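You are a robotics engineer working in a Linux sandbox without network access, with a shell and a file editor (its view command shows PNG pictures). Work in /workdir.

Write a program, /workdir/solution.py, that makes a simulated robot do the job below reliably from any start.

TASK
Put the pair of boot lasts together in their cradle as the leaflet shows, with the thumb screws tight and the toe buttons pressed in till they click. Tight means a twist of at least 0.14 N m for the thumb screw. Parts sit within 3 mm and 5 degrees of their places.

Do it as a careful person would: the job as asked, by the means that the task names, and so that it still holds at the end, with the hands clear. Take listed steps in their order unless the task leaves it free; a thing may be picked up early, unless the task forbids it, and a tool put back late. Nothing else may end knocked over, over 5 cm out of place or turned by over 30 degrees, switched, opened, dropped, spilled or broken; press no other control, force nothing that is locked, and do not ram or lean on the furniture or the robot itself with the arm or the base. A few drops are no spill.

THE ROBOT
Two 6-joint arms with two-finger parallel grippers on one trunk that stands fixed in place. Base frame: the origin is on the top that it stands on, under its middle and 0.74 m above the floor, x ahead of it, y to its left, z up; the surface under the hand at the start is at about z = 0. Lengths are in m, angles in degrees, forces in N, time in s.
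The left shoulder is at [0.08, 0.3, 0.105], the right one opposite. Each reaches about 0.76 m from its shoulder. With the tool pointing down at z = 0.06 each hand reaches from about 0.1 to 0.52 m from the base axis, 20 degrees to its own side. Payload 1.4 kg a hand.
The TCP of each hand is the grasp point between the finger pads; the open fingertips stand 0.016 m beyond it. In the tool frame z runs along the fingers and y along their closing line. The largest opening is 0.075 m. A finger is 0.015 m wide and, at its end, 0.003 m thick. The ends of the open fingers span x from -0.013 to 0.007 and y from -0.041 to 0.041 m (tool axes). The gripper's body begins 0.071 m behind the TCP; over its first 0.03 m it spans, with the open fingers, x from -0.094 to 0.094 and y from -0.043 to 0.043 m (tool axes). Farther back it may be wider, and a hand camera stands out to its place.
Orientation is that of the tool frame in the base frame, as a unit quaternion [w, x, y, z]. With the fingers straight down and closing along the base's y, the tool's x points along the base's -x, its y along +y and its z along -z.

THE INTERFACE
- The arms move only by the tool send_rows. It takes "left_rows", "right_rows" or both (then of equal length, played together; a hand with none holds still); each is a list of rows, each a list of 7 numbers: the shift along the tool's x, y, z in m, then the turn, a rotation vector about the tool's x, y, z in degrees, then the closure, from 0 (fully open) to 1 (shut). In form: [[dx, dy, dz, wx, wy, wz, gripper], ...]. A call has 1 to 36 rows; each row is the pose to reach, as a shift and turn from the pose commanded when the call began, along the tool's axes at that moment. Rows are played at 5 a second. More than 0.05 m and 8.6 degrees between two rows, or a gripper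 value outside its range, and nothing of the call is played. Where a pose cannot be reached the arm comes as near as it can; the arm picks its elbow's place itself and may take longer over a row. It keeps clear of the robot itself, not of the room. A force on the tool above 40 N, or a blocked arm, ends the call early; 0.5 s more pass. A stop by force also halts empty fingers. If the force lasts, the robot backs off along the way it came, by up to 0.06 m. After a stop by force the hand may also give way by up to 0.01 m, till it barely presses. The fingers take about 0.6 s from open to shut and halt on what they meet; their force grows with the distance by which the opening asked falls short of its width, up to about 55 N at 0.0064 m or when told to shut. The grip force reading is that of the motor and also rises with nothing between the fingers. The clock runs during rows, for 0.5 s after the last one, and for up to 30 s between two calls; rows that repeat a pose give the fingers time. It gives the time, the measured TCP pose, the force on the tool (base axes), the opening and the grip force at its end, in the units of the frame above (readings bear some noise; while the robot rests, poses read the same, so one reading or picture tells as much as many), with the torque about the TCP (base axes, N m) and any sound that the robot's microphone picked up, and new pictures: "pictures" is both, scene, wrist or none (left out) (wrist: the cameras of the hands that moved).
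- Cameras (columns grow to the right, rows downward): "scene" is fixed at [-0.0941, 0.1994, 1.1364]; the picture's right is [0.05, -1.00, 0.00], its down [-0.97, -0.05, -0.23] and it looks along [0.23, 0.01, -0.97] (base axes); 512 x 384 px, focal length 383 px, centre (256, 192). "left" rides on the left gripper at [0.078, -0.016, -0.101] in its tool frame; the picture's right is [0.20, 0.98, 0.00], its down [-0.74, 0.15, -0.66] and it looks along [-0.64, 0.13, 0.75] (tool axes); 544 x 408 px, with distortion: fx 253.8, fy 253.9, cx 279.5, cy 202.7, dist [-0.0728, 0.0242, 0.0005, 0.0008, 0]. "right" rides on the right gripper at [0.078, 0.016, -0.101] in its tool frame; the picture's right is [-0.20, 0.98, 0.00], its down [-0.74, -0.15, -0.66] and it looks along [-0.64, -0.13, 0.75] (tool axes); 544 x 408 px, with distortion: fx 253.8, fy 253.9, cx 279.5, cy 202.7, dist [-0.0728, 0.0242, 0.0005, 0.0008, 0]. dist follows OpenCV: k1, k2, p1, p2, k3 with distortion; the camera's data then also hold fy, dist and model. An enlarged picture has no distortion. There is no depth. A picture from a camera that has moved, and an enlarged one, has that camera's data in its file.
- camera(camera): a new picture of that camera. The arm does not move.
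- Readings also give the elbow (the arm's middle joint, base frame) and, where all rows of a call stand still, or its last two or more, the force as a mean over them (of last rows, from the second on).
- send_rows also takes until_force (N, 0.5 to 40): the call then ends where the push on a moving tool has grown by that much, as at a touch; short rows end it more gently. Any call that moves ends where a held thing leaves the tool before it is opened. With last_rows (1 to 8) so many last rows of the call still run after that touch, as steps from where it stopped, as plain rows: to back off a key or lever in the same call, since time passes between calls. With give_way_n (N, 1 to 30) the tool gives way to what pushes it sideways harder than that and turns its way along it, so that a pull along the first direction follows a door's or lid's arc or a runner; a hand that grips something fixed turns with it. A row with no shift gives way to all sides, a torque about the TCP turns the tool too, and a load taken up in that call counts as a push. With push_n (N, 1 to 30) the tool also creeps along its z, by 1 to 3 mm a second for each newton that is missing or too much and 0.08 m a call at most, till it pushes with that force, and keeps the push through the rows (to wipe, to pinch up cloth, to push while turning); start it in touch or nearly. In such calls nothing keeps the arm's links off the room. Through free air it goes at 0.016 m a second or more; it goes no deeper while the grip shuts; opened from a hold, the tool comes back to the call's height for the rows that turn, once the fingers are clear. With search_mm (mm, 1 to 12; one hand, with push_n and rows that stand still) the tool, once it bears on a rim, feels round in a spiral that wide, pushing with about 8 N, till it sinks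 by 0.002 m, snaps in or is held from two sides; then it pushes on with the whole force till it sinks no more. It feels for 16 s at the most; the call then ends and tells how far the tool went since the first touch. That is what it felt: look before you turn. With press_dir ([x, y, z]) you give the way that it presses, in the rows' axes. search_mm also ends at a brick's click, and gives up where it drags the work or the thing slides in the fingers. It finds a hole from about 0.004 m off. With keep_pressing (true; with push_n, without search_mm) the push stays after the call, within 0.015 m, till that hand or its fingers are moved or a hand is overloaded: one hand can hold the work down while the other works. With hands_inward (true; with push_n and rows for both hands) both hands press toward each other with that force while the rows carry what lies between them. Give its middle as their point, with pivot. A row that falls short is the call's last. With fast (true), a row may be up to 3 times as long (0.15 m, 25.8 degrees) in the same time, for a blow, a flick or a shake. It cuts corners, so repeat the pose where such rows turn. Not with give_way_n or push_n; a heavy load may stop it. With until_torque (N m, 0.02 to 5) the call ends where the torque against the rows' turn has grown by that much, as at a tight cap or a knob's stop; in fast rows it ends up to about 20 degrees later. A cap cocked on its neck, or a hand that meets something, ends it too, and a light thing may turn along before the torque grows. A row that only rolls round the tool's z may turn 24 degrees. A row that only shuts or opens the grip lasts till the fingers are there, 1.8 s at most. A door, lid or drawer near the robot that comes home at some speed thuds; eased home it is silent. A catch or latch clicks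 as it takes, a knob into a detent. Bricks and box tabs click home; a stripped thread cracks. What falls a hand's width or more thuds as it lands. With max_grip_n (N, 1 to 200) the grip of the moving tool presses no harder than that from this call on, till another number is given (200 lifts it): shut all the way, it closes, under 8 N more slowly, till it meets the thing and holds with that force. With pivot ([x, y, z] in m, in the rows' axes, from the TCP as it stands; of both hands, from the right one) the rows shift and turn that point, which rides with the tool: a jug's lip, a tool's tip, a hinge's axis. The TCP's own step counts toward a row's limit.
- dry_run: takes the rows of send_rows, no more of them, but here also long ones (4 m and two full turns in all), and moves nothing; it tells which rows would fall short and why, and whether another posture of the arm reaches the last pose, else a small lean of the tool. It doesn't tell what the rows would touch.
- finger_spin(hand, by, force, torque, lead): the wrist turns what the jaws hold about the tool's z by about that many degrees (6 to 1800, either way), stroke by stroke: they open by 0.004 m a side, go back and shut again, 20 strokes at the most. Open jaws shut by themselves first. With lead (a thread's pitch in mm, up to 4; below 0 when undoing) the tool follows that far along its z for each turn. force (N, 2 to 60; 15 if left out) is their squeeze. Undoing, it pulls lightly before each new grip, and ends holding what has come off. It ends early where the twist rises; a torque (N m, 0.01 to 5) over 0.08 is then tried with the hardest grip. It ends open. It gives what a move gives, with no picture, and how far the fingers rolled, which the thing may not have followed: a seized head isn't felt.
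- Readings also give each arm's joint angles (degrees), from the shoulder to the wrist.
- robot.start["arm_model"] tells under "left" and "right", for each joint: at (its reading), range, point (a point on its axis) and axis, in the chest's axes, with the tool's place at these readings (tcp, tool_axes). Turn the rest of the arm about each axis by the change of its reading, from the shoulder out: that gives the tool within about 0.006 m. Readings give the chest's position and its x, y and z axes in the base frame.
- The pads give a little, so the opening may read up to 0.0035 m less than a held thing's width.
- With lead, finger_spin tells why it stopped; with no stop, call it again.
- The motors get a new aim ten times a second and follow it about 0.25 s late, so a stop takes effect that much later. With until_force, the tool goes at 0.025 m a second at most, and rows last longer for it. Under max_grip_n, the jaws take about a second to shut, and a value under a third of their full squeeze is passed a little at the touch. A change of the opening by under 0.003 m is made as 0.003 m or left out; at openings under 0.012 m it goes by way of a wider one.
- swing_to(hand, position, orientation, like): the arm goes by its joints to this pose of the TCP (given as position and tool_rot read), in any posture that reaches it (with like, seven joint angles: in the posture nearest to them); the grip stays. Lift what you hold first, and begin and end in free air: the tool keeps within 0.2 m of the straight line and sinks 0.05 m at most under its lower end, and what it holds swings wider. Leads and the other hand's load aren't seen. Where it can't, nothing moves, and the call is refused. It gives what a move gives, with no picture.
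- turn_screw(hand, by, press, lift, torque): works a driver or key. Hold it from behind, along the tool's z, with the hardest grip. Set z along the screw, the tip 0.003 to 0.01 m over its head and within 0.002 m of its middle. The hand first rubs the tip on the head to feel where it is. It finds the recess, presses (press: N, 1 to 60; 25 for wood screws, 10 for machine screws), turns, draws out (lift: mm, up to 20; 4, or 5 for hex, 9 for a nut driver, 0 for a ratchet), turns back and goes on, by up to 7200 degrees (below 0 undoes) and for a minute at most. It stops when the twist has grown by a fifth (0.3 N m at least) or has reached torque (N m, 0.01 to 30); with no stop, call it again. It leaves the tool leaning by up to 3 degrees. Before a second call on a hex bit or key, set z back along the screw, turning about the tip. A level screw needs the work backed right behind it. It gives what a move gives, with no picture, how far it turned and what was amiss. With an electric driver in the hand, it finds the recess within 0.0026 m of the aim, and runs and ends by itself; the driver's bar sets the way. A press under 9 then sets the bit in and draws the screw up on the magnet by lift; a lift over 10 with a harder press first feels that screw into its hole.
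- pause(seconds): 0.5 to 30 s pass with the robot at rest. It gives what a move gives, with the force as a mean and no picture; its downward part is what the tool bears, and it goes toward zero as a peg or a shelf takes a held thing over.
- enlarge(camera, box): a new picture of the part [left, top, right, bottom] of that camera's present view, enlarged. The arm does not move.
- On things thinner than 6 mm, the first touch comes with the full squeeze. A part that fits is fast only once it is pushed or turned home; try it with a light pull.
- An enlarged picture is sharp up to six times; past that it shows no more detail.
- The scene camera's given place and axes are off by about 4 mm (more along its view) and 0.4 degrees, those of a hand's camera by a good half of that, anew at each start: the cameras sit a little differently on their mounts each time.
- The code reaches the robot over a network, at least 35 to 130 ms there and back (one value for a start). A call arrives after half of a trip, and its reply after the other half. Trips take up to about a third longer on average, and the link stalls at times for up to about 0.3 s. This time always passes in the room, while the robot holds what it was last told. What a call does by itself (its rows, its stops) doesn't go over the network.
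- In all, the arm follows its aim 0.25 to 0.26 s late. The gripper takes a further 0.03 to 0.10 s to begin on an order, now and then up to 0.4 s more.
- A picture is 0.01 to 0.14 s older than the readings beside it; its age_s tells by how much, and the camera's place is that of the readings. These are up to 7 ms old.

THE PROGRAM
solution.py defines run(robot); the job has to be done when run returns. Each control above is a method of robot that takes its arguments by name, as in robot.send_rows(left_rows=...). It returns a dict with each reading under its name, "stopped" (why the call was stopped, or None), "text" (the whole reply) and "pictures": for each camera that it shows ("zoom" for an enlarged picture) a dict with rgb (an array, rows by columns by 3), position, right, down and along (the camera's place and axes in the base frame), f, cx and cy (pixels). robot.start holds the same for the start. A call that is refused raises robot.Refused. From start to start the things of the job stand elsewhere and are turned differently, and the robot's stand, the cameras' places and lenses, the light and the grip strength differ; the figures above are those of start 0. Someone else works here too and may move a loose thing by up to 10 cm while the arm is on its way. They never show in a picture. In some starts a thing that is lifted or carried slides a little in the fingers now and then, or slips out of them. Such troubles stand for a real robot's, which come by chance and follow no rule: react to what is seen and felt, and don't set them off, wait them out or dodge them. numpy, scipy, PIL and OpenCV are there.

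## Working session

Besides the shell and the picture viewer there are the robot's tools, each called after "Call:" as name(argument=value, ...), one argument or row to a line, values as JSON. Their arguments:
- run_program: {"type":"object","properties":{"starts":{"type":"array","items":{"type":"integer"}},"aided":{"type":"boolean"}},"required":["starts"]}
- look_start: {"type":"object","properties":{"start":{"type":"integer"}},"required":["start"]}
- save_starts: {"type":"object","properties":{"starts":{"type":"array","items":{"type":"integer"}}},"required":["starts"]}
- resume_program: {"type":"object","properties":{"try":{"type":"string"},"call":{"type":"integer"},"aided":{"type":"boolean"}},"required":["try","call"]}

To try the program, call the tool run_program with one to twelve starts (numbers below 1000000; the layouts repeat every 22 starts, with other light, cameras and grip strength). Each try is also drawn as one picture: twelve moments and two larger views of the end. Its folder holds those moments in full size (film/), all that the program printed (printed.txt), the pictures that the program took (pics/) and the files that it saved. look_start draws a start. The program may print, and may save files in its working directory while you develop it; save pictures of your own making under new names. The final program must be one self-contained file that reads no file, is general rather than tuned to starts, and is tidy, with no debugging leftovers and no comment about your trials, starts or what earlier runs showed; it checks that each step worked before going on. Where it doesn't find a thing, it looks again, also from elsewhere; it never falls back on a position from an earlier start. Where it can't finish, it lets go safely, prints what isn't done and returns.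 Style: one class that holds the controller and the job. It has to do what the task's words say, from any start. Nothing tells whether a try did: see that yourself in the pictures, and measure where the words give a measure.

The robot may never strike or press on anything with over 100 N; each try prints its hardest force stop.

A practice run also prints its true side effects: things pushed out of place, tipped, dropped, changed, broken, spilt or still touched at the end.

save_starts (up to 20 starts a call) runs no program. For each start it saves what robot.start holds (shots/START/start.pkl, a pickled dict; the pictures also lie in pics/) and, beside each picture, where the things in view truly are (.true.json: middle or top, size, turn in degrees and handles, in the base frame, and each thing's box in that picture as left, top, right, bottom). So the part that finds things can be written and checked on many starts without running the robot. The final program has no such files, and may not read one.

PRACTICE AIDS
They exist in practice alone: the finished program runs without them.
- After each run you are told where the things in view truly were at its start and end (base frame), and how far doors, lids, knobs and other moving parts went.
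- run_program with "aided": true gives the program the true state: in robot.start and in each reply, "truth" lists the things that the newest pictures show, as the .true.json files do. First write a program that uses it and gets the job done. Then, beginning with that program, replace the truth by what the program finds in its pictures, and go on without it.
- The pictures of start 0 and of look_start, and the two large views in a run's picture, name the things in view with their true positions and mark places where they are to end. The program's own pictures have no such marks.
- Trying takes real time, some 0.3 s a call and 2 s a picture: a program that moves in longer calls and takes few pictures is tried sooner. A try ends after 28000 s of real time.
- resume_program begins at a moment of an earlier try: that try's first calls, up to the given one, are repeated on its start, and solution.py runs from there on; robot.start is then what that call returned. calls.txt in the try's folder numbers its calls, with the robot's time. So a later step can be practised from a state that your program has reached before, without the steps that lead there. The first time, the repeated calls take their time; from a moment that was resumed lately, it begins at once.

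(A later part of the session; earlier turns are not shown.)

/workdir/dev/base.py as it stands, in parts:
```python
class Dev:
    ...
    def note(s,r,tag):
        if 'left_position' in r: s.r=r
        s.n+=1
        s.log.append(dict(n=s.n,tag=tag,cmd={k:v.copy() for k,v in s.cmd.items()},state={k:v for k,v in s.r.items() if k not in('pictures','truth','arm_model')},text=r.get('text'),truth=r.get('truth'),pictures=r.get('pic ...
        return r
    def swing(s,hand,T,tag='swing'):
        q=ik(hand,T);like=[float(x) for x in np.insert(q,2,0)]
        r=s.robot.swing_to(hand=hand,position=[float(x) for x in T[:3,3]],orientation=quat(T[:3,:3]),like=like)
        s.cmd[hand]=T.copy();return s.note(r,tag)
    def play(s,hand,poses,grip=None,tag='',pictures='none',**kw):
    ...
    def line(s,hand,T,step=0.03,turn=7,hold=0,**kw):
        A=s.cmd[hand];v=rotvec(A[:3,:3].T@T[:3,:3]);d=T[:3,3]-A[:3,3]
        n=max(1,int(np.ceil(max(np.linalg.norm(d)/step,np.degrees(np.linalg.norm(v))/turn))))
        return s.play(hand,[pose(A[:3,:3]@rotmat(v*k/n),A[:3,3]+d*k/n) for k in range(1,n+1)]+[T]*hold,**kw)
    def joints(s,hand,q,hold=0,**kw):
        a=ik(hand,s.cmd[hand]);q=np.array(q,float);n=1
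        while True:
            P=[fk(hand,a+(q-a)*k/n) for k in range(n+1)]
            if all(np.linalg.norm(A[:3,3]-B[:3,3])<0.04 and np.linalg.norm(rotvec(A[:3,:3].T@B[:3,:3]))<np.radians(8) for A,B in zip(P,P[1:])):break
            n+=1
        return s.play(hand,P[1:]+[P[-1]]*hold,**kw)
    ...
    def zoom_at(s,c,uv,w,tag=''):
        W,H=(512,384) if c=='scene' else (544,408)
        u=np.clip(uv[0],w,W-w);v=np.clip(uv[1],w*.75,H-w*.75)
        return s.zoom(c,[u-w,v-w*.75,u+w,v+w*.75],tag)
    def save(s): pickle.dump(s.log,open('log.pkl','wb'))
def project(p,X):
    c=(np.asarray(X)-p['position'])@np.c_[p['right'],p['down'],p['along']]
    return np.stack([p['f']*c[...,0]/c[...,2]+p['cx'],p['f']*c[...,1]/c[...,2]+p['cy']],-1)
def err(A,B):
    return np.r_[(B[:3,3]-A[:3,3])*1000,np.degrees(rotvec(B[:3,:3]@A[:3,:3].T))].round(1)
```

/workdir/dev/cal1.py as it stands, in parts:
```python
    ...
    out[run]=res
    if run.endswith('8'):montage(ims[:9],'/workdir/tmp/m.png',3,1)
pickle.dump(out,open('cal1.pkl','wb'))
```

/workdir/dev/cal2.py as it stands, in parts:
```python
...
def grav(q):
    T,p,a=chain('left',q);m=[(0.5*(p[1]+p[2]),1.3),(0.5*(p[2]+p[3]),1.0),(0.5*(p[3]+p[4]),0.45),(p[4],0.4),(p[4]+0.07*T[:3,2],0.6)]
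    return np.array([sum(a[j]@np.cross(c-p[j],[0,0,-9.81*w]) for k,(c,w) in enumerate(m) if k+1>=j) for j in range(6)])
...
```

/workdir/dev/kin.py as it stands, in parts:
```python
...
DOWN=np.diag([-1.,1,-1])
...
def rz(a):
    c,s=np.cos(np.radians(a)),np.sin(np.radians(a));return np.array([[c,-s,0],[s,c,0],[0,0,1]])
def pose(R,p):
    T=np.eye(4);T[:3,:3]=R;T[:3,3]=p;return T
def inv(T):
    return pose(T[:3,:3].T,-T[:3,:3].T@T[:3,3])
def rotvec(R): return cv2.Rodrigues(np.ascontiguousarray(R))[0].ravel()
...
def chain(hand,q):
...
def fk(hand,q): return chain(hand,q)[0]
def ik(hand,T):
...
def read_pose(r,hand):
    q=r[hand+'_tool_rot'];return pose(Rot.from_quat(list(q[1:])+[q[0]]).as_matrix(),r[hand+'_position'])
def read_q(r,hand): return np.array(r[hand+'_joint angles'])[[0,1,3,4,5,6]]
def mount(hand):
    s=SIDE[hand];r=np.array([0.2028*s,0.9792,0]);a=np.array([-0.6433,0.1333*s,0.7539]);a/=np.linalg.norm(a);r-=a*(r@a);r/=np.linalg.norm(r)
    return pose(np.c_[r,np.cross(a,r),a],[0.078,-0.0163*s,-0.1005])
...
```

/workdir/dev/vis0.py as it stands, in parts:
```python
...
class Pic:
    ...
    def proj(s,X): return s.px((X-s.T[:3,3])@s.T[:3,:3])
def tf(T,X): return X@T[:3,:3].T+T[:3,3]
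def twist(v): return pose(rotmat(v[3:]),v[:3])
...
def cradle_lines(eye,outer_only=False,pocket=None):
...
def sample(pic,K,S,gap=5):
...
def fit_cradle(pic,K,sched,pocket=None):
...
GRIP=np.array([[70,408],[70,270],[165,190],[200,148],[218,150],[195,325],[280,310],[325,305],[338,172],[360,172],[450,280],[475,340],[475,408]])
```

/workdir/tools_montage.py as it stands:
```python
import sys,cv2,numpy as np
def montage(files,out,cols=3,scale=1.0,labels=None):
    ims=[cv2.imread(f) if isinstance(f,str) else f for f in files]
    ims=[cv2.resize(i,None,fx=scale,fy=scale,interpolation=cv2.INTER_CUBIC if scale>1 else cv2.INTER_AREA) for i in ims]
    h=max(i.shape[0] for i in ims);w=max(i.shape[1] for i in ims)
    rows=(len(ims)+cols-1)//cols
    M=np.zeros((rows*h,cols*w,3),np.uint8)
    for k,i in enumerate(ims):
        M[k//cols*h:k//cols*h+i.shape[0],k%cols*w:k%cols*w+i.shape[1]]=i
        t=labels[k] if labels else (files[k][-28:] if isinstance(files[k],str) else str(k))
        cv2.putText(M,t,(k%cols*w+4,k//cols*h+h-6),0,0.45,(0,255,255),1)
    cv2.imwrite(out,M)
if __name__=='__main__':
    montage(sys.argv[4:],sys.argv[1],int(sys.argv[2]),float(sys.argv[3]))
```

```bash
cd /workdir/dev && cat > t.py <<'E'
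from vis0 import *
D=pickle.load(open('cal1.pkl','rb'))
for run,R in D.items():
    E=np.array([r['q']-ik('left',r['cmd']) for r in R]);q=np.array([r['q'] for r in R]);s=np.sign(np.diff(q,axis=0))
    print(run,'mean',E.mean(0).round(2),'sd',E.std(0).round(2),'dir',(E[1:]*s).mean(0).round(2), 'pos sd',np.array([r['Tr'][:3,3]-r['cmd'][:3,3] for r in R]).std(0)*1e3)
E
python3 t.py
cat > e4.py <<'E'
def run(robot):
    d=Dev(robot);t=time.time()
    q=read_q(robot.start,'left');d.swing('left',fk('left',[q[0],0,70,75,90,0]))
    T=pose(DOWN,[0.33,0.25,0.12])
    def pr(tag): print(tag,err(T,read_pose(d.r,'left')),'cmd',err(T,d.cmd['left'])[:3],'F',d.r['left_wrist_force'],'t',d.r['time'])
    d.joints('left',ik('left',T));pr('arrive')
    d.note(robot.pause(seconds=0.5),'');pr('pause')
    d.note(robot.pause(seconds=2),'');pr('pause')
    for ax in range(3):
        for k in [1,2,3,4,3,2,1,0]:
            v=np.zeros(3);v[ax]=k*0.0007;d.line('left',pose(DOWN,T[:3,3]+v));pr(f'step{ax}')
    for tgt in ([0.002,0,0],[0,0.002,0],[0,0,0]):
        q=ik('left',pose(DOWN,T[:3,3]+tgt));P=[fk('left',q+a*np.array([.5,.5,.5,1,1,1])) for a in (1,1,-.7,-.7,.45,.45,-.25,-.25,0,0)]
        d.play('left',P);pr('dither')
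    T2=pose(DOWN,[0.33,0.225,0.05]);d.line('left',T2,grip=1,hold=3);T=T2;pr('low')
    for F in (4,8):
        d.line('left',pose(DOWN,[0.33,0.225,0.0]),step=0.003,until_force=F);pr('touch');print(d.r['text'].split('right_position')[0][-300:],d.r['stopped'])
        d.cmd['left']=read_pose(d.r,'left');T=d.cmd['left'].copy()
        d.line('left',T);pr('zero row')
        d.line('left',pose(T[:3,:3],T[:3,3]+[0,0,0.02]),hold=2);pr('up20')
        d.swing('left',T2);T=T2;pr('swing')
    r=d.line('left',pose(DOWN,[0.33,0.225,0.03]));pr('near')
    r=d.play('left',[d.cmd['left']]*15,push_n=5);pr('push');print(r['text'])
    T=read_pose(d.r,'left');d.cmd['left']=T.copy();d.line('left',pose(T[:3,:3],T[:3,3]+[0,0,0.03]),hold=2);pr('up30')
    print(robot.dry_run(left_rows=[[0,0,-0.3,0,0,0,0]])['text'])
E
cat kin.py base.py e4.py > ../solution.py
```

```text
006_start8 mean [ 0.   -0.03  0.08 -0.04 -0.01  0.03] sd [0.2  0.29 0.3  0.22 0.31 0.28] dir [-0.15 -0.24 -0.25 -0.14 -0.28 -0.22] pos sd [0.7867 0.4976 1.1316]
006_start11 mean [-0.01 -0.1   0.1  -0.09 -0.06  0.02] sd [0.26 0.32 0.38 0.34 0.28 0.35] dir [-0.15 -0.17 -0.13 -0.16 -0.23 -0.23] pos sd [1.2165 0.9018 1.2683]
006_start10 mean [-0.01 -0.12  0.1  -0.08 -0.03 -0.01] sd [0.19 0.29 0.34 0.24 0.32 0.29] dir [-0.11 -0.2  -0.21 -0.14 -0.26 -0.19] pos sd [0.9901 0.8339 1.1733]
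```

Call:
run_program(
  starts=[4],
  aided=true,
)

```text
start 4: the program ran to its end; ended at 55 s after 44 calls; force stops 0; side effects: none; picture: runs/007_start4/film.png
truly, at the start (base frame, m): left forepart middle [0.188, 0.103, 0.031], turned -37.0 degrees; left heel part middle [0.417, 0.086, 0.049], turned -177.0 degrees; left instep block middle [0.456, -0.057, 0.024], turned -178.0 degrees; steel thimble middle [0.316, 0.07, 0.021], turned -19.0 degrees; right forepart middle [0.114, 0.487, 0.031], turned 59.0 degrees; right heel part middle [0.376, 0.471, 0.049], turned -160.0 degrees; right instep block middle [0.455, 0.619, 0.024], turned 176.0 degrees; steel thimble middle [0.129, 0.611, 0.021], turned -69.0 degrees; thumb screw middle [0.405, 0.159, 0.015], turned -61.0 degrees; red toe button middle [0.217, -0.11, 0.007], turned 79.0 degrees; thumb screw middle [0.305, 0.559, 0.007], turned 57.0 degrees; blue toe button middle [0.307, 0.416, 0.01], turned -147.0 degrees; brass size insert middle [0.385, -0.235, 0.008], turned -90.0 degrees; thumb nut middle [0.468, -0.218, 0.027], turned 90.0 degrees; black tread block middle [0.301, -0.235, 0.01], turned -97.0 degrees; guide pin middle [0.468, -0.158, 0.027], turned 90.0 degrees
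truly, at the end (base frame, m): left forepart middle [0.188, 0.103, 0.031], turned -37.0 degrees; left heel part middle [0.417, 0.086, 0.049], turned -177.0 degrees; left instep block middle [0.456, -0.057, 0.024], turned -178.0 degrees; steel thimble middle [0.316, 0.07, 0.021], turned -19.0 degrees; right forepart middle [0.114, 0.487, 0.031], turned 59.0 degrees; right heel part middle [0.376, 0.471, 0.049], turned -160.0 degrees; right instep block middle [0.455, 0.619, 0.024], turned 176.0 degrees; steel thimble middle [0.129, 0.611, 0.021], turned -69.0 degrees; thumb screw middle [0.405, 0.159, 0.015], turned -61.0 degrees; red toe button middle [0.217, -0.11, 0.007], turned 79.0 degrees; thumb screw middle [0.305, 0.559, 0.007], turned 57.0 degrees; blue toe button middle [0.307, 0.416, 0.01], turned -147.0 degrees; brass size insert middle [0.385, -0.235, 0.008], turned -90.0 degrees; thumb nut middle [0.468, -0.218, 0.027], turned 90.0 degrees; black tread block middle [0.301, -0.235, 0.01], turned -97.0 degrees; guide pin middle [0.468, -0.158, 0.027], turned 90.0 degrees
ero row [-0.2 -0.5 -0.2  0.   0.1 -0.1] cmd [0. 0. 0.] F [0.0, 0.4, 0.8] t 40.5
up20 [-0.3 -0.5 16.   0.   0.3 -0.1] cmd [ 0.  0. 20.] F [0.1, 0.4, -1.0] t 41.8
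swing [-1.   0.  -2.3 -0.1  0.2 -0.1] cmd [0. 0. 0.] F [1.0, -0.3, -1.2] t 42.6
STOP  stopped in row 14 (left hand): the force on the tool changed by as much as was asked; the commanded pose now lies on the row's line, as far along as the tool got []
touch [ -0.5   0.3 -27.8  -0.2   0.    0. ] cmd [  0.   0. -50.] F [1.5, -0.9, -0.7] t 46.1
ime: 46.1
left_position: [0.3295, 0.2253, 0.0222]
left_tool_rot: [0.0, 0.0, 1.0, -0.002]
left_wrist_force: [1.5, -0.9, -0.7]
left_wrist_torque: [0.0, 0.0, 0.02]
left_opening: 0.0
left_grip_force: 43.8
left_joint angles: [13.3, 15.3, 0.0, 111.2, 53.6, 89.8, 13.3]
left_elbow: [0.1469, 0.2789, 0.3601]
 stopped in row 14 (left hand): the force on the tool changed by as much as was asked; the commanded pose now lies on the row's line, as far along as the tool got
zero row [ 0.1 -0.6 -0.2  0.  -0.  -0.1] cmd [0. 0. 0.] F [-0.2, 0.3, 0.8] t 46.9
up20 [ 0.1 -0.4 15.8  0.   0.1 -0.1] cmd [ 0.  0. 20.] F [-0.7, 0.4, -0.3] t 48.1
swing [-0.9  0.1 -2.1 -0.2  0.1 -0.1] cmd [0. 0. 0.] F [0.5, -0.4, 0.3] t 49.0
near [ -0.3  -0.1 -18.4  -0.3  -0.3  -0.1] cmd [  0.   0. -20.] F [-0.1, 0.5, 0.5] t 49.8
push [ -0.4  -0.1 -28.6  -0.3  -0.3  -0.1] cmd [  0.   0. -20.] F [0.1, -0.1, 6.5] t 53.5
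time: 53.5
left_position: [0.3296, 0.2249, 0.0214]
left_tool_rot: [0.003, 0.001, 1.0, -0.003]
left_wrist_force: [0.1, -0.1, 6.5]
left_mean force: [0.04, -0.02, 4.69]
left_wrist_torque: [0.03, 0.06, 0.01]
left_opening: 0.0
left_grip_force: 44.5
left_joint angles: [13.4, 15.0, 0.0, 111.7, 52.9, 89.8, 13.3]
left_elbow: [0.1458, 0.2799, 0.3599]
right_position: [0.3967, -0.2967, 0.1211]
right_tool_rot: [-0.016, 0.002, 1.0, 0.002]
right_wrist_force: [0.0, -0.4, 0.6]
right_mean force: [0.01, -0.01, 0.04]
right_wrist_torque: [-0.01, -0.01, 0.03]
right_opening: 0.075
right_grip_force: 0.2
right_joint angles: [0.4, 26.2, 0.0, 73.5, 82.1, 89.8, 0.6]
right_elbow: [0.197, -0.2991, 0.342]
left joints allow a turn about the tool's z of: [140.0, -110.0]
chest position: [-0.0001, -0.0, 0.1051]
chest axes: [[1.0, 0.0, 0.0001], [0.0, 1.0, 0.0], [-0.0001, 0.0, 1.0]]
up30 [-1.4  1.1 18.8  0.1  0.5  0.1] cmd [ 0.  0. 30.] F [-0.7, 0.1, -0.9] t 54.9
left hand would fall short: row 1 (row 1: joint 4 at its end (1 is at the shoulder); short by 0.169 m and 0.0 degrees; no clear posture reaches the last pose from here)
```

```bash
cd /workdir; R=$(ls -d runs/* | tail -1); head -48 $R/printed.txt | cut -c1-150
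```

```text
arrive [ 1.6 -0.7  1.6 -0.2 -0.3 -0.3] cmd [-0.  0.  0.] F [2.5, -0.1, 0.1] t 2.7
pause [ 1.9 -0.6  1.3 -0.2 -0.3 -0.3] cmd [-0.  0.  0.] F [0.8, 0.3, 0.7] t 3.8
pause [ 1.8 -0.6  1.2 -0.1 -0.3 -0.3] cmd [-0.  0.  0.] F [0.5, -0.5, 0.6] t 6.5
step0 [ 1.8 -0.6  1.2 -0.1 -0.3 -0.3] cmd [0.7 0.  0. ] F [0.3, 0.9, 0.6] t 7.3
step0 [ 1.8 -0.6  1.2 -0.1 -0.3 -0.3] cmd [1.4 0.  0. ] F [1.5, 2.0, -0.1] t 8.1
step0 [ 1.6 -0.6  0.9 -0.1 -0.3 -0.3] cmd [2.1 0.  0. ] F [-0.8, 0.3, -0.4] t 9.0
step0 [ 1.7 -0.2  0.9 -0.1 -0.3 -0.2] cmd [2.8 0.  0. ] F [-0.1, 0.4, 0.2] t 9.8
step0 [ 1.6 -0.4  0.9 -0.1 -0.3 -0.2] cmd [2.1 0.  0. ] F [-0.1, -0.5, -0.5] t 10.7
step0 [ 1.6 -0.5  0.8 -0.1 -0.3 -0.3] cmd [1.4 0.  0. ] F [-0.2, -0.2, 0.7] t 11.5
step0 [ 0.9  0.4  0.2 -0.1 -0.1 -0.1] cmd [0.7 0.  0. ] F [0.3, -0.2, -0.2] t 12.3
step0 [ 0.8  0.1  0.2 -0.1 -0.1 -0.2] cmd [0. 0. 0.] F [-0.3, 0.4, 0.6] t 13.2
step1 [ 0.9  0.6  0.2 -0.1 -0.1 -0.1] cmd [0.  0.7 0. ] F [0.3, -0.2, -0.2] t 14.0
step1 [ 0.5  0.9 -0.1 -0.1  0.  -0.1] cmd [0.  1.4 0. ] F [0.6, -0.3, -0.1] t 14.9
step1 [ 0.5  0.8 -0.1 -0.1  0.   0. ] cmd [0.  2.1 0. ] F [0.7, -0.3, 1.0] t 15.7
step1 [ 0.   2.2 -0.7 -0.1  0.1  0. ] cmd [0.  2.8 0. ] F [-0.6, 0.4, -0.2] t 16.5
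step1 [-0.1  1.9 -0.7 -0.1  0.1  0. ] cmd [0.  2.1 0. ] F [0.3, -0.7, -0.6] t 17.4
step1 [-0.1  1.7 -0.7 -0.1  0.1 -0.1] cmd [0.  1.4 0. ] F [-0.1, 0.8, -0.1] t 18.2
step1 [-0.2  1.1 -0.5 -0.1  0.1 -0.2] cmd [0.  0.7 0. ] F [1.2, 0.0, 0.7] t 19.2
step1 [-0.2  0.8 -0.5 -0.1  0.1 -0.2] cmd [0. 0. 0.] F [0.2, 0.4, -0.6] t 20.0
step2 [-0.2  0.8 -0.5 -0.1  0.1 -0.2] cmd [0.  0.  0.7] F [-0.1, 0.1, -0.8] t 20.9
step2 [ 0.1  0.6 -0.1 -0.1  0.1 -0.2] cmd [0.  0.  1.4] F [-0.5, 0.3, -0.1] t 21.7
step2 [-0.2  0.9  0.  -0.1  0.1 -0.2] cmd [0.  0.  2.1] F [0.5, -0.2, 0.3] t 22.5
step2 [-0.6  1.   0.7 -0.1  0.2 -0.1] cmd [0.  0.  2.8] F [-1.5, -0.3, -1.5] t 23.4
step2 [-0.3  0.4  0.5 -0.1  0.2 -0.2] cmd [0.  0.  2.1] F [-0.4, 0.3, -0.5] t 24.2
step2 [-0.3  0.3  0.5 -0.1  0.2 -0.2] cmd [0.  0.  1.4] F [0.2, 0.3, -0.7] t 25.1
step2 [ 0.1  0.5  0.4 -0.1  0.1 -0.2] cmd [0.  0.  0.7] F [-0.2, -0.9, -0.1] t 25.9
step2 [-0.2  0.3  0.3 -0.1  0.1 -0.2] cmd [0. 0. 0.] F [0.0, -0.2, 0.2] t 26.7
dither [ 1.4  0.   0.4 -0.1  0.   0.1] cmd [ 2.  0. -0.] F [-0.9, -0.3, -0.7] t 29.4
dither [0.2 1.9 0.3 0.1 0.  0.1] cmd [-0.  2.  0.] F [0.2, 0.2, 0.3] t 32.0
dither [ 0.6  0.1 -0.1 -0.1  0.   0. ] cmd [-0.  0.  0.] F [0.1, -0.1, -0.5] t 34.7
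low [-0.9  0.5  2.1 -0.2 -0.2 -0.1] cmd [0. 0. 0.] F [0.5, 1.0, 0.5] t 36.5
STOP  stopped in row 13 (left hand): the force on the tool changed by as much as was asked; the commanded pose now lies on the row's line, as far alon
touch [  0.1   0.  -28.3  -0.2  -0.2   0. ] cmd [  0.   0. -50.] F [2.8, 0.1, -0.3] t 39.7
ime: 39.7
left_position: [0.3301, 0.225, 0.0217]
left_tool_rot: [0.002, 0.0, 1.0, -0.002]
left_wrist_force: [2.8, 0.1, -0.3]
left_wrist_torque: [0.01, 0.02, 0.05]
left_opening: 0.0
left_grip_force: 44.3
left_joint angles: [13.3, 15.3, 0.0, 111.2, 53.3, 89.8, 13.3]
left_elbow: [0.147, 0.279, 0.3601]
 stopped in row 13 (left hand): the force on the tool changed by as much as was asked; the commanded pose now lies on the row's line, as far along as 
zero row [-0.2 -0.5 -0.2  0.   0.1 -0.1] cmd [0. 0. 0.] F [0.0, 0.4, 0.8] t 40.5
up20 [-0.3 -0.5 16.   0.   0.3 -0.1] cmd [ 0.  0. 20.] F [0.1, 0.4, -1.0] t 41.8
swing [-1.   0.  -2.3 -0.1  0.2 -0.1] cmd [0. 0. 0.] F [1.0, -0.3, -1.2] t 42.6
STOP  stopped in row 14 (left hand): the force on the tool changed by as much as was asked; the commanded pose now lies on the row's line, as far alon
touch [ -0.5   0.3 -27.8  -0.2   0.    0. ] cmd [  0.   0. -50.] F [1.5, -0.9, -0.7] t 46.1
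```

```bash
cd /workdir/dev && cat > e5.py <<'E'
def run(robot):
    d=Dev(robot);t=time.time()
    q=read_q(robot.start,'left');d.swing('left',fk('left',[q[0],0,60,60,90,0]))
    sc=robot.start['pictures']['scene']
    rng=np.random.default_rng(int(sc['f']))
    tr={th['name']:th for th in robot.start['truth']}
    B=[(np.array(th['centre']),th['size'],th['yaw']) for th in robot.start['truth'] if th['name']!='leaflet']
    hand=np.array([[x,y,z,1] for x in(-0.095,-0.045,0.01) for y in(-0.065,0,0.065) for z in(-0.04,-0.1)]+[[0,0.04,0.02,1],[0,-0.04,0.02,1],[.1,0,-.1,1],[.085,0,-.125,1],[.04,0,-.11,1],[-.08,0,-.2,1],[-0.01,0,-.2,1]])
    def ok(q):
        P=(fk('left',q)@hand.T).T[:,:3]
        for c,s,y in B:
            L=(P-c)@rz(y);ex=np.array(s) if max(s)>.07 else np.ones(3)*max(s)
            if np.any(np.all(abs(L)<ex/2+0.035,1)):return False
        return np.all(P[:,2]>0.06) and np.all(P[:,0]<0.46+0.6*P[:,2]) and np.all(np.hypot(P[:,0]-0.06,P[:,1]-0.3)>0.11) and np.all(P[:,1]<0.68) and np.all(np.hypot(P[:,0],P[:,1])>0.13)
    q0=ik('left',d.cmd['left'])
    Q=rng.uniform([-100,-40,20,-30,20,-112],[100,70,160,85,160,112],(40000,6));TT=np.array([fk('left',q) for q in Q]);CC=TT@mount('left')
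    for name in ['left instep block','left heel part','left forepart','right heel part','right forepart','right instep block']:
        if name not in tr: continue
        X=np.array(tr[name]['centre']);c=np.einsum('nij,ni->nj',CC[:,:3,:3],X-CC[:,:3,3]);dist=np.linalg.norm(c,axis=1)
        good=[i for i in np.flatnonzero((c[:,2]>0.12)&(dist<0.36)&(abs(c[:,0]/c[:,2])<0.55)&(c[:,1]/c[:,2]<-0.38)&(c[:,1]/c[:,2]>-0.55)) if ok(Q[i]) and abs(ik('left',TT[i])-Q[i]).max()<.1]
        V=(CC[good,:3,3]-X)/dist[good,None];ch=[int(np.argmax(V[:,2]))]
        for k in range(7): ch.append(int(np.argmin((V@V[ch].T).max(1))))
        ch.sort(key=lambda k:Q[good[k],5])
        for k in ch:
            q=Q[good[k]]
            if not all(ok(q0+(q-q0)*k/25) for k in range(26)):
                m=np.array([(q[0]+q0[0])/2,0,60,60,90,(q[5]+q0[5])/2])
                if not all(ok(q0+(m-q0)*k/25) and ok(q+(m-q)*k/25) for k in range(26)):continue
                d.joints('left',m)
            d.joints('left',q,hold=1,grip=1,tag='raw '+name,pictures='wrist');q0=q;p=d.r['pictures']['left']
            im=cv2.cvtColor(p['rgb'],cv2.COLOR_RGB2HSV);m=((im[...,0]>35)&(im[...,0]<60)&(im[...,1]>110)).astype(np.uint8)
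            n,lab,st,ce=cv2.connectedComponentsWithStats(m);u=project(p,X)
            c_=[j for j in range(1,n) if st[j,4]>500]
            if not c_:continue
            j=min(c_,key=lambda j:np.linalg.norm(ce[j]-u));x,y,w,h=st[j,:4]
            d.zoom_at('left',[x+w/2,y+h/2],min(270,max(w/2,h/1.5)*1.2+8),name)
    print(time.time()-t)
    d.save()
E
cat kin.py base.py e5.py > ../solution.py
```

```text
(no output)
```

Call:
run_program(
  starts=[8,12,10],
  aided=true,
)

```text
start 8: the program ran to its end; ended at 157 s after 99 calls; force stops 0; side effects: none; picture: runs/008_start8/film.png
truly, at the start (base frame, m): left forepart middle [0.232, 0.102, 0.031], turned 40.0 degrees; left heel part middle [0.417, 0.086, 0.049], turned -177.0 degrees; left instep block middle [0.436, -0.065, 0.024], turned 176.0 degrees; steel thimble middle [0.391, 0.15, 0.021], turned -2.0 degrees; right forepart middle [0.195, 0.475, 0.031], turned 26.0 degrees; right heel part middle [0.414, 0.467, 0.049], turned 174.0 degrees; right instep block middle [0.498, 0.579, 0.024], turned -178.0 degrees; steel thimble middle [0.139, 0.671, 0.021], turned -114.0 degrees; thumb screw middle [0.235, 0.236, 0.015], turned 174.0 degrees; red toe button middle [0.322, -0.126, 0.007], turned -113.0 degrees; blue toe button middle [0.332, 0.282, 0.019], turned 152.0 degrees; brass size insert middle [0.385, -0.235, 0.008], turned -90.0 degrees; thumb nut middle [0.468, -0.218, 0.027], turned 90.0 degrees; black tread block middle [0.301, -0.235, 0.01], turned -97.0 degrees; guide pin middle [0.468, -0.158, 0.027], turned 90.0 degrees; blue mould frame middle [0.418, -0.45, 0.016], turned -90.0 degrees
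truly, at the end (base frame, m): left forepart middle [0.232, 0.102, 0.031], turned 40.0 degrees; left heel part middle [0.417, 0.086, 0.049], turned -177.0 degrees; left instep block middle [0.436, -0.065, 0.024], turned 176.0 degrees; steel thimble middle [0.391, 0.15, 0.021], turned -2.0 degrees; right forepart middle [0.195, 0.475, 0.031], turned 26.0 degrees; right heel part middle [0.414, 0.467, 0.049], turned 174.0 degrees; right instep block middle [0.498, 0.579, 0.024], turned -178.0 degrees; steel thimble middle [0.139, 0.671, 0.021], turned -114.0 degrees; thumb screw middle [0.235, 0.236, 0.015], turned 174.0 degrees; red toe button middle [0.322, -0.126, 0.007], turned -113.0 degrees; blue toe button middle [0.332, 0.282, 0.019], turned 152.0 degrees; brass size insert middle [0.385, -0.235, 0.008], turned -90.0 degrees; thumb nut middle [0.468, -0.218, 0.027], turned 90.0 degrees; black tread block middle [0.301, -0.235, 0.01], turned -97.0 degrees; guide pin middle [0.468, -0.158, 0.027], turned 90.0 degrees; blue mould frame middle [0.418, -0.45, 0.016], turned -90.0 degrees
195.84176182746887

start 12: the program ran to its end; ended at 157 s after 106 calls; force stops 0; side effects: none; picture: runs/008_start12/film.png
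truly, at the start (base frame, m): left forepart middle [0.125, 0.116, 0.031], turned 176.0 degrees; left heel part middle [0.391, 0.079, 0.049], turned 12.0 degrees; left instep block middle [0.401, -0.071, 0.024], turned 169.0 degrees; steel thimble middle [0.157, -0.029, 0.021], turned -90.0 degrees; right forepart middle [0.123, 0.505, 0.031], turned -146.0 degrees; right heel part middle [0.341, 0.45, 0.049], turned 9.0 degrees; right instep block middle [0.498, 0.61, 0.024], turned -156.0 degrees; steel thimble middle [0.178, 0.319, 0.021], turned 21.0 degrees; thumb screw middle [0.251, 0.212, 0.014], turned -140.0 degrees; red toe button middle [0.511, -0.023, 0.007], turned -166.0 degrees; thumb screw middle [0.381, 0.335, 0.016], turned -102.0 degrees; blue toe button middle [0.229, 0.34, 0.012], turned 91.0 degrees; brass size insert middle [0.385, -0.235, 0.008], turned -90.0 degrees; thumb nut middle [0.468, -0.218, 0.027], turned 90.0 degrees; black tread block middle [0.301, -0.235, 0.01], turned -97.0 degrees; guide pin middle [0.468, -0.158, 0.027], turned 90.0 degrees
truly, at the end (base frame, m): left forepart middle [0.125, 0.116, 0.031], turned 176.0 degrees; left heel part middle [0.304, 0.053, 0.049], turned 13.0 degrees; left instep block middle [0.401, -0.071, 0.024], turned 169.0 degrees; steel thimble middle [0.157, -0.029, 0.021], turned -90.0 degrees; right forepart middle [0.123, 0.505, 0.031], turned -146.0 degrees; right heel part middle [0.341, 0.45, 0.049], turned 9.0 degrees; right instep block middle [0.498, 0.61, 0.024], turned -156.0 degrees; thumb screw middle [0.251, 0.212, 0.014], turned -140.0 degrees; red toe button middle [0.511, -0.023, 0.007], turned -166.0 degrees; thumb screw middle [0.381, 0.335, 0.016], turned -102.0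 degrees; brass size insert middle [0.385, -0.235, 0.008], turned -90.0 degrees; thumb nut middle [0.468, -0.218, 0.027], turned 90.0 degrees; black tread block middle [0.301, -0.235, 0.01], turned -97.0 degrees; guide pin middle [0.468, -0.158, 0.027], turned 90.0 degrees; blue mould frame middle [0.418, -0.45, 0.016], turned -90.0 degrees; black tread block middle [0.386, -0.151, 0.01], turned -101.0 degrees
STOP raw right instep block stopped in row 10 (left hand): the arm was blocked; the commanded pose is now the measured one []
202.75460815429688

start 10: the program ran to its end; ended at 148 s after 102 calls; force stops 0; side effects: none; picture: runs/008_start10/film.png
truly, at the start (base frame, m): left forepart middle [0.246, 0.098, 0.031], turned 45.0 degrees; left heel part middle [0.417, 0.086, 0.049], turned -177.0 degrees; left instep block middle [0.457, -0.054, 0.024], turned 159.0 degrees; steel thimble middle [0.111, 0.105, 0.021], turned 77.0 degrees; right forepart middle [0.174, 0.487, 0.031], turned 165.0 degrees; right heel part middle [0.417, 0.474, 0.049], turned 177.0 degrees; right instep block middle [0.471, 0.595, 0.024], turned -159.0 degrees; steel thimble middle [0.39, 0.646, 0.021], turned 116.0 degrees; thumb screw middle [0.389, 0.209, 0.016], turned -74.0 degrees; red toe button middle [0.421, 0.146, 0.007], turned 106.0 degrees; thumb screw middle [0.205, 0.657, 0.008], turned 127.0 degrees; blue toe button middle [0.142, 0.616, 0.007], turned -179.0 degrees; brass size insert middle [0.385, -0.235, 0.008], turned -90.0 degrees; thumb nut middle [0.468, -0.218, 0.027], turned 90.0 degrees; black tread block middle [0.301, -0.235, 0.01], turned -97.0 degrees; guide pin middle [0.468, -0.158, 0.027], turned 90.0 degrees
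truly, at the end (base frame, m): left forepart middle [0.246, 0.098, 0.031], turned 45.0 degrees; left heel part middle [0.417, 0.086, 0.049], turned -177.0 degrees; left instep block middle [0.457, -0.054, 0.024], turned 159.0 degrees; steel thimble middle [0.111, 0.105, 0.021], turned 77.0 degrees; right forepart middle [0.174, 0.487, 0.031], turned 165.0 degrees; right heel part middle [0.346, 0.448, 0.049], turned 178.0 degrees; right instep block middle [0.471, 0.595, 0.024], turned -159.0 degrees; steel thimble middle [0.39, 0.646, 0.021], turned 116.0 degrees; thumb screw middle [0.389, 0.209, 0.016], turned -74.0 degrees; thumb screw middle [0.205, 0.657, 0.008], turned 127.0 degrees; blue toe button middle [0.142, 0.616, 0.007], turned -179.0 degrees; brass size insert middle [0.385, -0.235, 0.008], turned -90.0 degrees; thumb nut middle [0.468, -0.218, 0.027], turned 90.0 degrees; black tread block middle [0.301, -0.235, 0.01], turned -97.0 degrees; guide pin middle [0.468, -0.158, 0.027], turned 90.0 degrees; blue mould frame middle [0.418, -0.45, 0.016], turned -90.0 degrees
STOP raw left instep block None ['left hand out of reach, approached as far as the arm can: row 8 (row 8: the arm would meet the other arm; short by 0.011 m and 4.0 degrees)']
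188.16982507705688
```

```bash
cd /workdir/dev; python3 - <<'E'
import pickle,glob,cv2,sys
sys.path.insert(0,'/workdir')
from tools_montage import montage
for key in ['heel part','forepart','instep block']:
    ims=[];lab=[]
    for r in sorted(glob.glob('/workdir/runs/008*')):
        for e in pickle.load(open(r+'/log.pkl','rb')):
            if e['tag'].endswith(key) and 'zoom' in (e['pictures'] or {}): ims.append(e['pictures']['zoom']['rgb'][...,::-1].copy());lab.append(r[-2:]+' '+str(e['n']))
    print(key,len(ims));montage(ims[:30],f'/workdir/tmp/m_{key[:4]}.png',6,0.55,lab)
E
```

```text
heel part 45
forepart 46
instep block 43
```

View /workdir/tmp/m_heel.png

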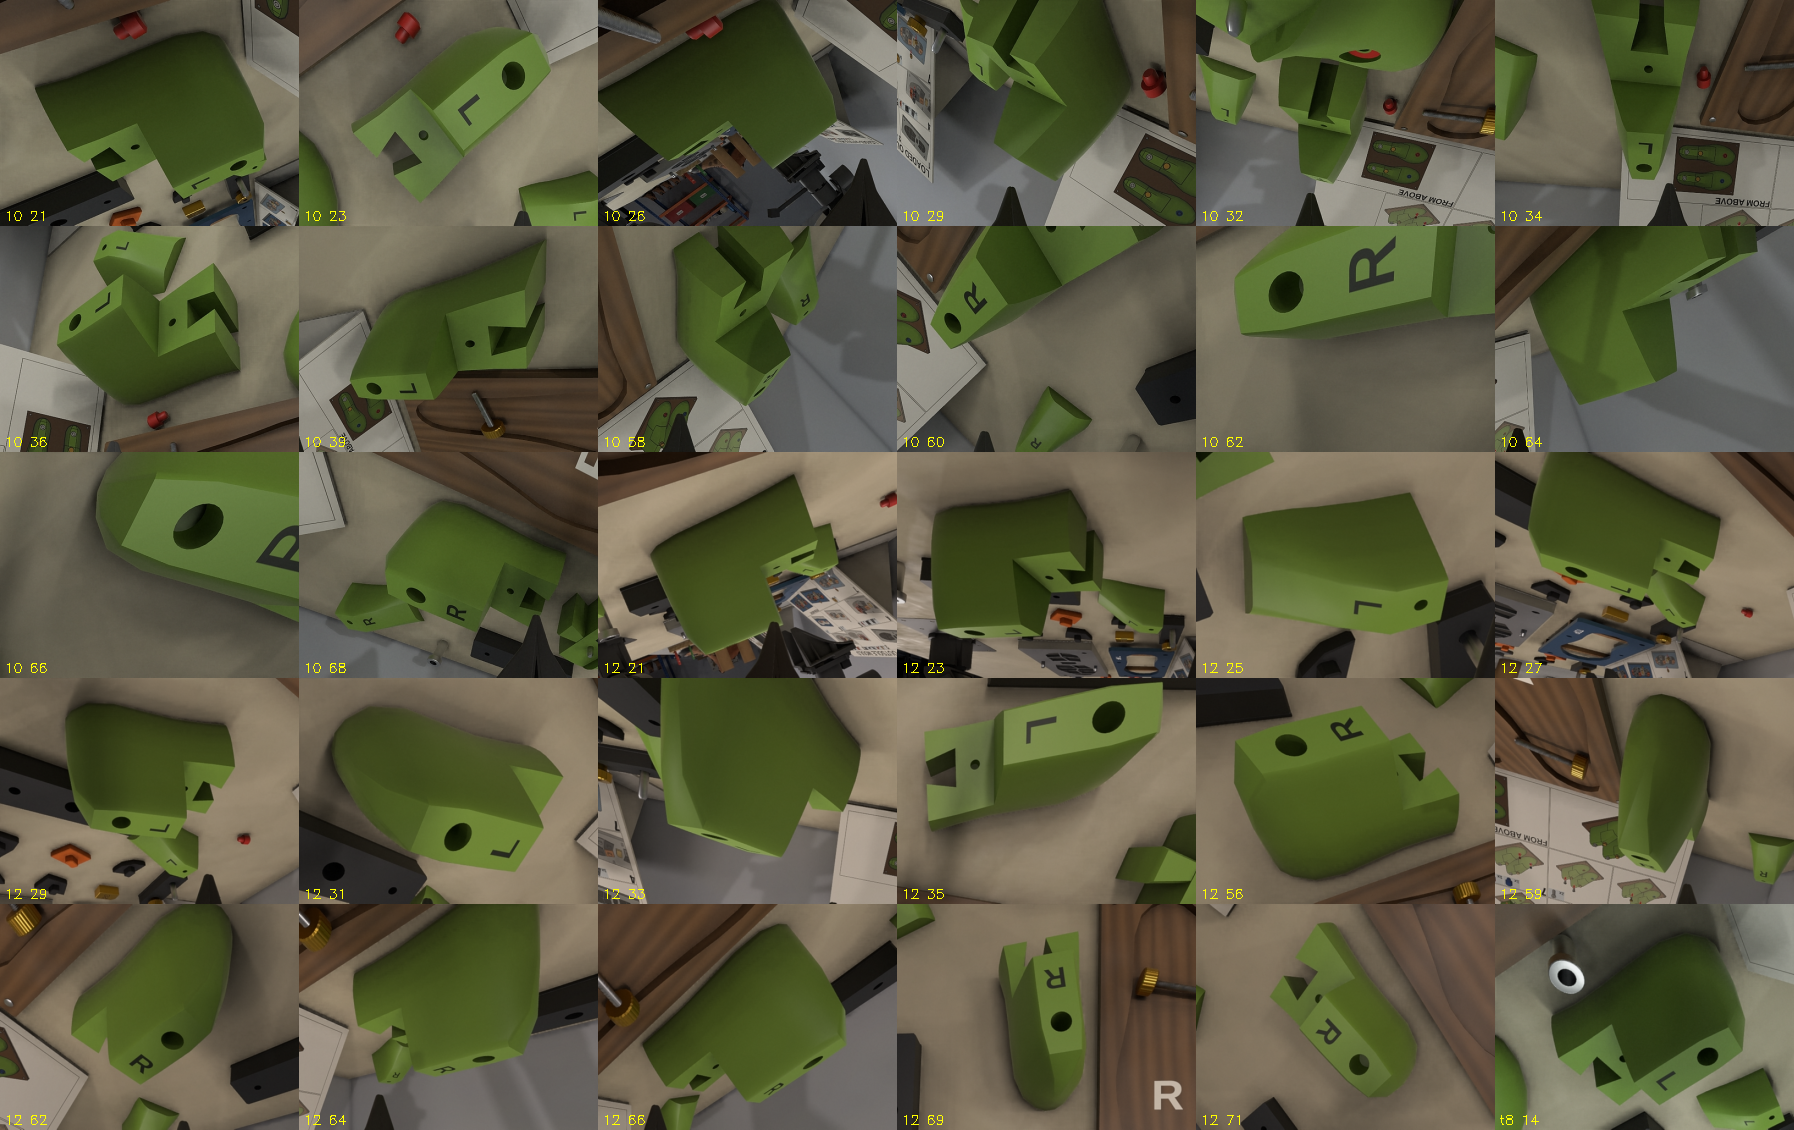

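```bash
cd /workdir/dev && cat > cal3.py <<'E'
from vis0 import *
from cal2 import grav
import glob
def camm(x,q,g):
    T,p,a=chain('left',q+x[:6]+x[15:21]*g);T=T@mount('left')@twist(np.r_[x[6:9]*1e-3,np.radians(x[9:12])])
    J=np.zeros((6,21));Ti=inv(T)
    for j in range(6):
        w=Ti[:3,:3]@a[j];J[:,j]=np.r_[np.cross(tf(Ti,p[j]),w),w]*np.pi/180;J[:,15+j]=J[:,j]*g[j]
    J[:,6:12]=np.diag([1e-3]*3+[np.pi/180]*3)
    return T,J
def crp(x): return pose(rz(x[14]),[0.335+x[12]*1e-3,0.28+x[13]*1e-3,0])
def solve(obs,x):
    sd=np.r_[[3]*6,[2]*3,[.25]*3,[1,1,.1],[.01,.1,.1,.7,.7,.01]]
    for it in range(8):
        A=np.diag(1/sd**2);b=-x/sd**2;ws=[]
        for q,g,K,H in obs:
            T,J=camm(x,q,g);Kp=inv(T)@crp(x);J=-J
            for k in range(2):J[:3,12+k]=inv(T)[:3,k]*1e-3
            w=inv(T)[:3,2];J[:,14]=np.r_[np.cross(Kp[:3,3],w),w]*np.pi/180
            E=K@inv(Kp);e=np.r_[E[:3,3],rotvec(E[:3,:3])]
            W=np.linalg.inv(np.linalg.inv(H/16+np.diag([1e2]*3+[1.]*3))+np.diag([.0006**2]*3+[np.radians(.12)**2]*3))
            w=1/(1+e@W@e/(10 if it>2 else 300));ws.append(w);A+=w*J.T@W@J;b+=w*J.T@W@e
        x=x+np.linalg.solve(A,b)
    return x,np.array(ws)
if __name__=='__main__':
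  out={}
  for run in sorted(glob.glob('/workdir/runs/008*')+glob.glob('/workdir/runs/006*')):
    L=pickle.load(open(run+'/log.pkl','rb'));x=np.zeros(21);pics=[]
    for e in L:
        if e['tag'].startswith('raw') or e['tag']=='cal':
            if not e['pictures']:continue
            p=Pic(e['pictures']['left']);cv2.fillPoly(p.mask,[GRIP if e['tag']=='cal' else np.array([[130,408],[205,260],[270,160],[295,160],[360,290],[420,408]])],1);p.q=ik('left',p.T0@inv(mount('left')))
            if p.q is not None and abs(p.q-read_q(e['state'],'left')).max()<1: pics.append(p)
    for ps in range(3):
        obs=[]
        for p in pics:
            K0=inv(camm(x,p.q,grav(p.q))[0])@crp(x)
            if len(sample(p,K0,cradle_lines(inv(K0)[:3,3])[0],4)[0])<250:continue
            try:K,i=fit_cradle(p,K0,[(25,1),(15,1),(8,1),(4,1),(4,0),(3,0),(3,0)] if ps==0 else [(6,1),(4,0),(3,0),(3,0)])
            except Exception as ex:continue
            if i['w'].mean()>0.35:obs.append((p.q,grav(p.q),K,i['H']))
        x,ws=solve(obs,x)
    print(run,len(obs),ws.mean().round(2),x.round(2));out[run]=x
  pickle.dump(out,open('cal3.pkl','wb'))
E
export OMP_NUM_THREADS=1 OPENBLAS_NUM_THREADS=1; time python3 cal3.py
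```

```text
/workdir/runs/006_start10 45 0.86 [ 0.16 -1.18  0.9  -1.55 -0.05 -1.74  1.12  1.05  0.9  -0.14  0.11  0.06  2.81  0.84 -0.05  0.    0.08 -0.01  0.63 -0.04 -0.  ]
/workdir/runs/006_start11 44 0.84 [ 0.49 -1.28  0.94 -2.04  1.51  1.77 -2.3   2.89 -1.57  0.08 -0.06  0.03  3.51  1.28 -0.07  0.    0.1   0.01  0.59 -0.18 -0.  ]
/workdir/runs/006_start8 43 0.68 [  0.65   1.55  -1.52   4.18   1.74  -3.15  -1.34  -4.31   3.97  -0.16  -0.02   0.07 -10.83   2.7   -0.09   0.    -0.13   0.09   0.59  -1.06  -0.  ]
/workdir/runs/008_start10 13 0.78 [ 0.18 -1.23  0.78 -1.37  0.1  -1.81  1.22  0.64  0.52 -0.02  0.17  0.11  1.66  1.25 -0.07  0.    0.1  -0.02  0.56 -0.12 -0.  ]
/workdir/runs/008_start12 10 0.68 [-0.12 -0.34 -0.15  0.84 -0.01  1.36 -1.09 -2.22 -0.83 -0.14 -0.11 -0.05 -2.46  0.17  0.    0.    0.05  0.02  0.66 -0.26 -0.  ]
/workdir/runs/008_start8 4 0.57 [ 1.74  3.54 -2.05  2.14  1.88 -1.68 -0.9   0.01  0.8  -0.11 -0.02  0.04 -1.22  0.1   0.    0.   -0.2   0.05  0.42 -0.31 -0.  ]
real	0m10.708s
user	0m10.382s
sys	0m0.856s
```

```bash
cd /workdir/dev && cat > data.py <<'E'
from cal3 import *
def green(rgb):
    f=rgb.astype(np.float32)+6
    return np.minimum((f[...,1]-f[...,0])/f[...,1]*2.5,(f[...,1]-f[...,2])/f[...,1])
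KIND={'forepart':'fore','heel part':'heel','instep block':'instep'}
def views():
    X=pickle.load(open('cal3.pkl','rb'));X['/workdir/runs/008_start8']=X['/workdir/runs/006_start8'];out=[]
    for run in sorted(glob.glob('/workdir/runs/008*')+glob.glob('/workdir/runs/005*')):
        tr={};last=None
        for e in pickle.load(open(run+'/log.pkl','rb')):
            for th in e['truth'] or []: tr[th['name']]=th
            if not e['pictures'] or 'zoom' not in e['pictures'] or e['tag'] not in tr or e['tag'].split(' ',1)[1] not in KIND: continue
            p=Pic(e['pictures']['zoom']);th=tr[e['tag']]
            if '008' in run:
                q=ik('left',p.T0@inv(mount('left')))
                if q is None: continue
                x=X[run];p.T=inv(crp(x)@inv(crp(0*x)))@camm(x,q,grav(q))[0]
            p.scene='005' in run;p.side=1 if e['tag'].startswith('left') else -1;p.kind=KIND[e['tag'].split(' ',1)[1]]
            p.O=pose(rz(th['yaw']),[*th['centre'][:2],0]);p.name=run[-7:]+'#'+str(e['n']);p.run=run;out.append(p)
    return out
E
cat > t.py <<'E'
from data import *
V=views();ims=[]
def grid(p,org,a,b,ra,rb,res=0.25):
    A=np.arange(*ra,res);B=np.arange(rb[1],rb[0],-res)
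    G=(np.array(org)+A[None,:,None]*np.array(a)+B[:,None,None]*np.array(b))*1e-3*[1,p.side,1]
    uv=p.proj(tf(p.O,G)).astype(np.float32);im=cv2.remap(p.rgb[...,::-1].copy(),uv[...,0],uv[...,1],cv2.INTER_CUBIC)
    im=np.clip(im*1.6,0,255).astype(np.uint8)
    for i in range(ra[0],ra[1],10):
        cv2.putText(im,str(i),(int((i-ra[0])/res)-8,10),0,0.33,(0,0,255))
        for j in range(rb[0],rb[1],10): cv2.circle(im,(int((i-ra[0])/res),int((rb[1]-j)/res)),1,(0,0,255),-1)
    for j in range(rb[0],rb[1],10):cv2.putText(im,str(j),(0,int((rb[1]-j)/res)+4),0,0.33,(0,0,255))
    return im
for kind,z in[('heel',98),('heel',50),('fore',50),('instep',48)]:
    p=[p for p in V if p.scene and p.kind==kind and p.side==1 and p.run.endswith('t8')][0]
    ims.append(grid(p,[0,0,z],[1,0,0],[0,1,0],(-90,90),(-50,51)))
for kind in['heel','fore','instep']:
    G=np.stack(np.meshgrid(np.arange(-90,90,1.),np.arange(-50,50,1.),np.arange(0,100,1.),indexing='ij'),-1).astype(np.float32);out=np.zeros(G.shape[:3])
    for p in V:
        if p.kind!=kind or p.scene or p.run.endswith('t8'):continue
        m=cv2.morphologyEx((green(p.rgb)>0.25).astype(np.uint8),cv2.MORPH_CLOSE,np.ones((41,41)))
        uv=p.proj(tf(p.O,G*1e-3*[1,p.side,1]).reshape(-1,3));u=np.round(uv).astype(int);ok=(u[:,0]>=0)&(u[:,1]>=0)&(u[:,0]<p.w)&(u[:,1]<p.h)
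        o=np.zeros(len(u));o[ok]=1-m[u[ok,1],u[ok,0]];out+=o.reshape(out.shape)
    S=out<=2
    im=np.zeros((100,180,3),np.uint8);w=S.sum(1).T[::-1];im[...,1]=(w>0)*80+(w//10%2)*60+w
    im=cv2.resize(im,None,fx=4,fy=4,interpolation=0)
    for i in range(-90,90,10):
        cv2.putText(im,str(i),((i+90)*4-8,10),0,0.33,(0,255,255))
        for j in range(0,100,10):cv2.circle(im,((i+90)*4,400-j*4),1,(0,0,255),-1)
    ims.append(im)
montage(ims,'/workdir/tmp/m.png',2,1)
E
export OMP_NUM_THREADS=1 OPENBLAS_NUM_THREADS=1; time python3 t.py
```

```text
Traceback (most recent call last):
  File "/workdir/dev/t.py", line 2, in <module>
    V=views();ims=[]
  File "/workdir/dev/data.py", line 12, in views
    if not e['pictures'] or 'zoom' not in e['pictures'] or e['tag'] not in tr or e['tag'].split(' ',1)[1] not in KIND: continue
                                                                                 ~~~~~~~~~~~~~~~~~~~~~^^^
IndexError: list index out of range

real	0m0.275s
user	0m0.235s
sys	0m0.031s
```

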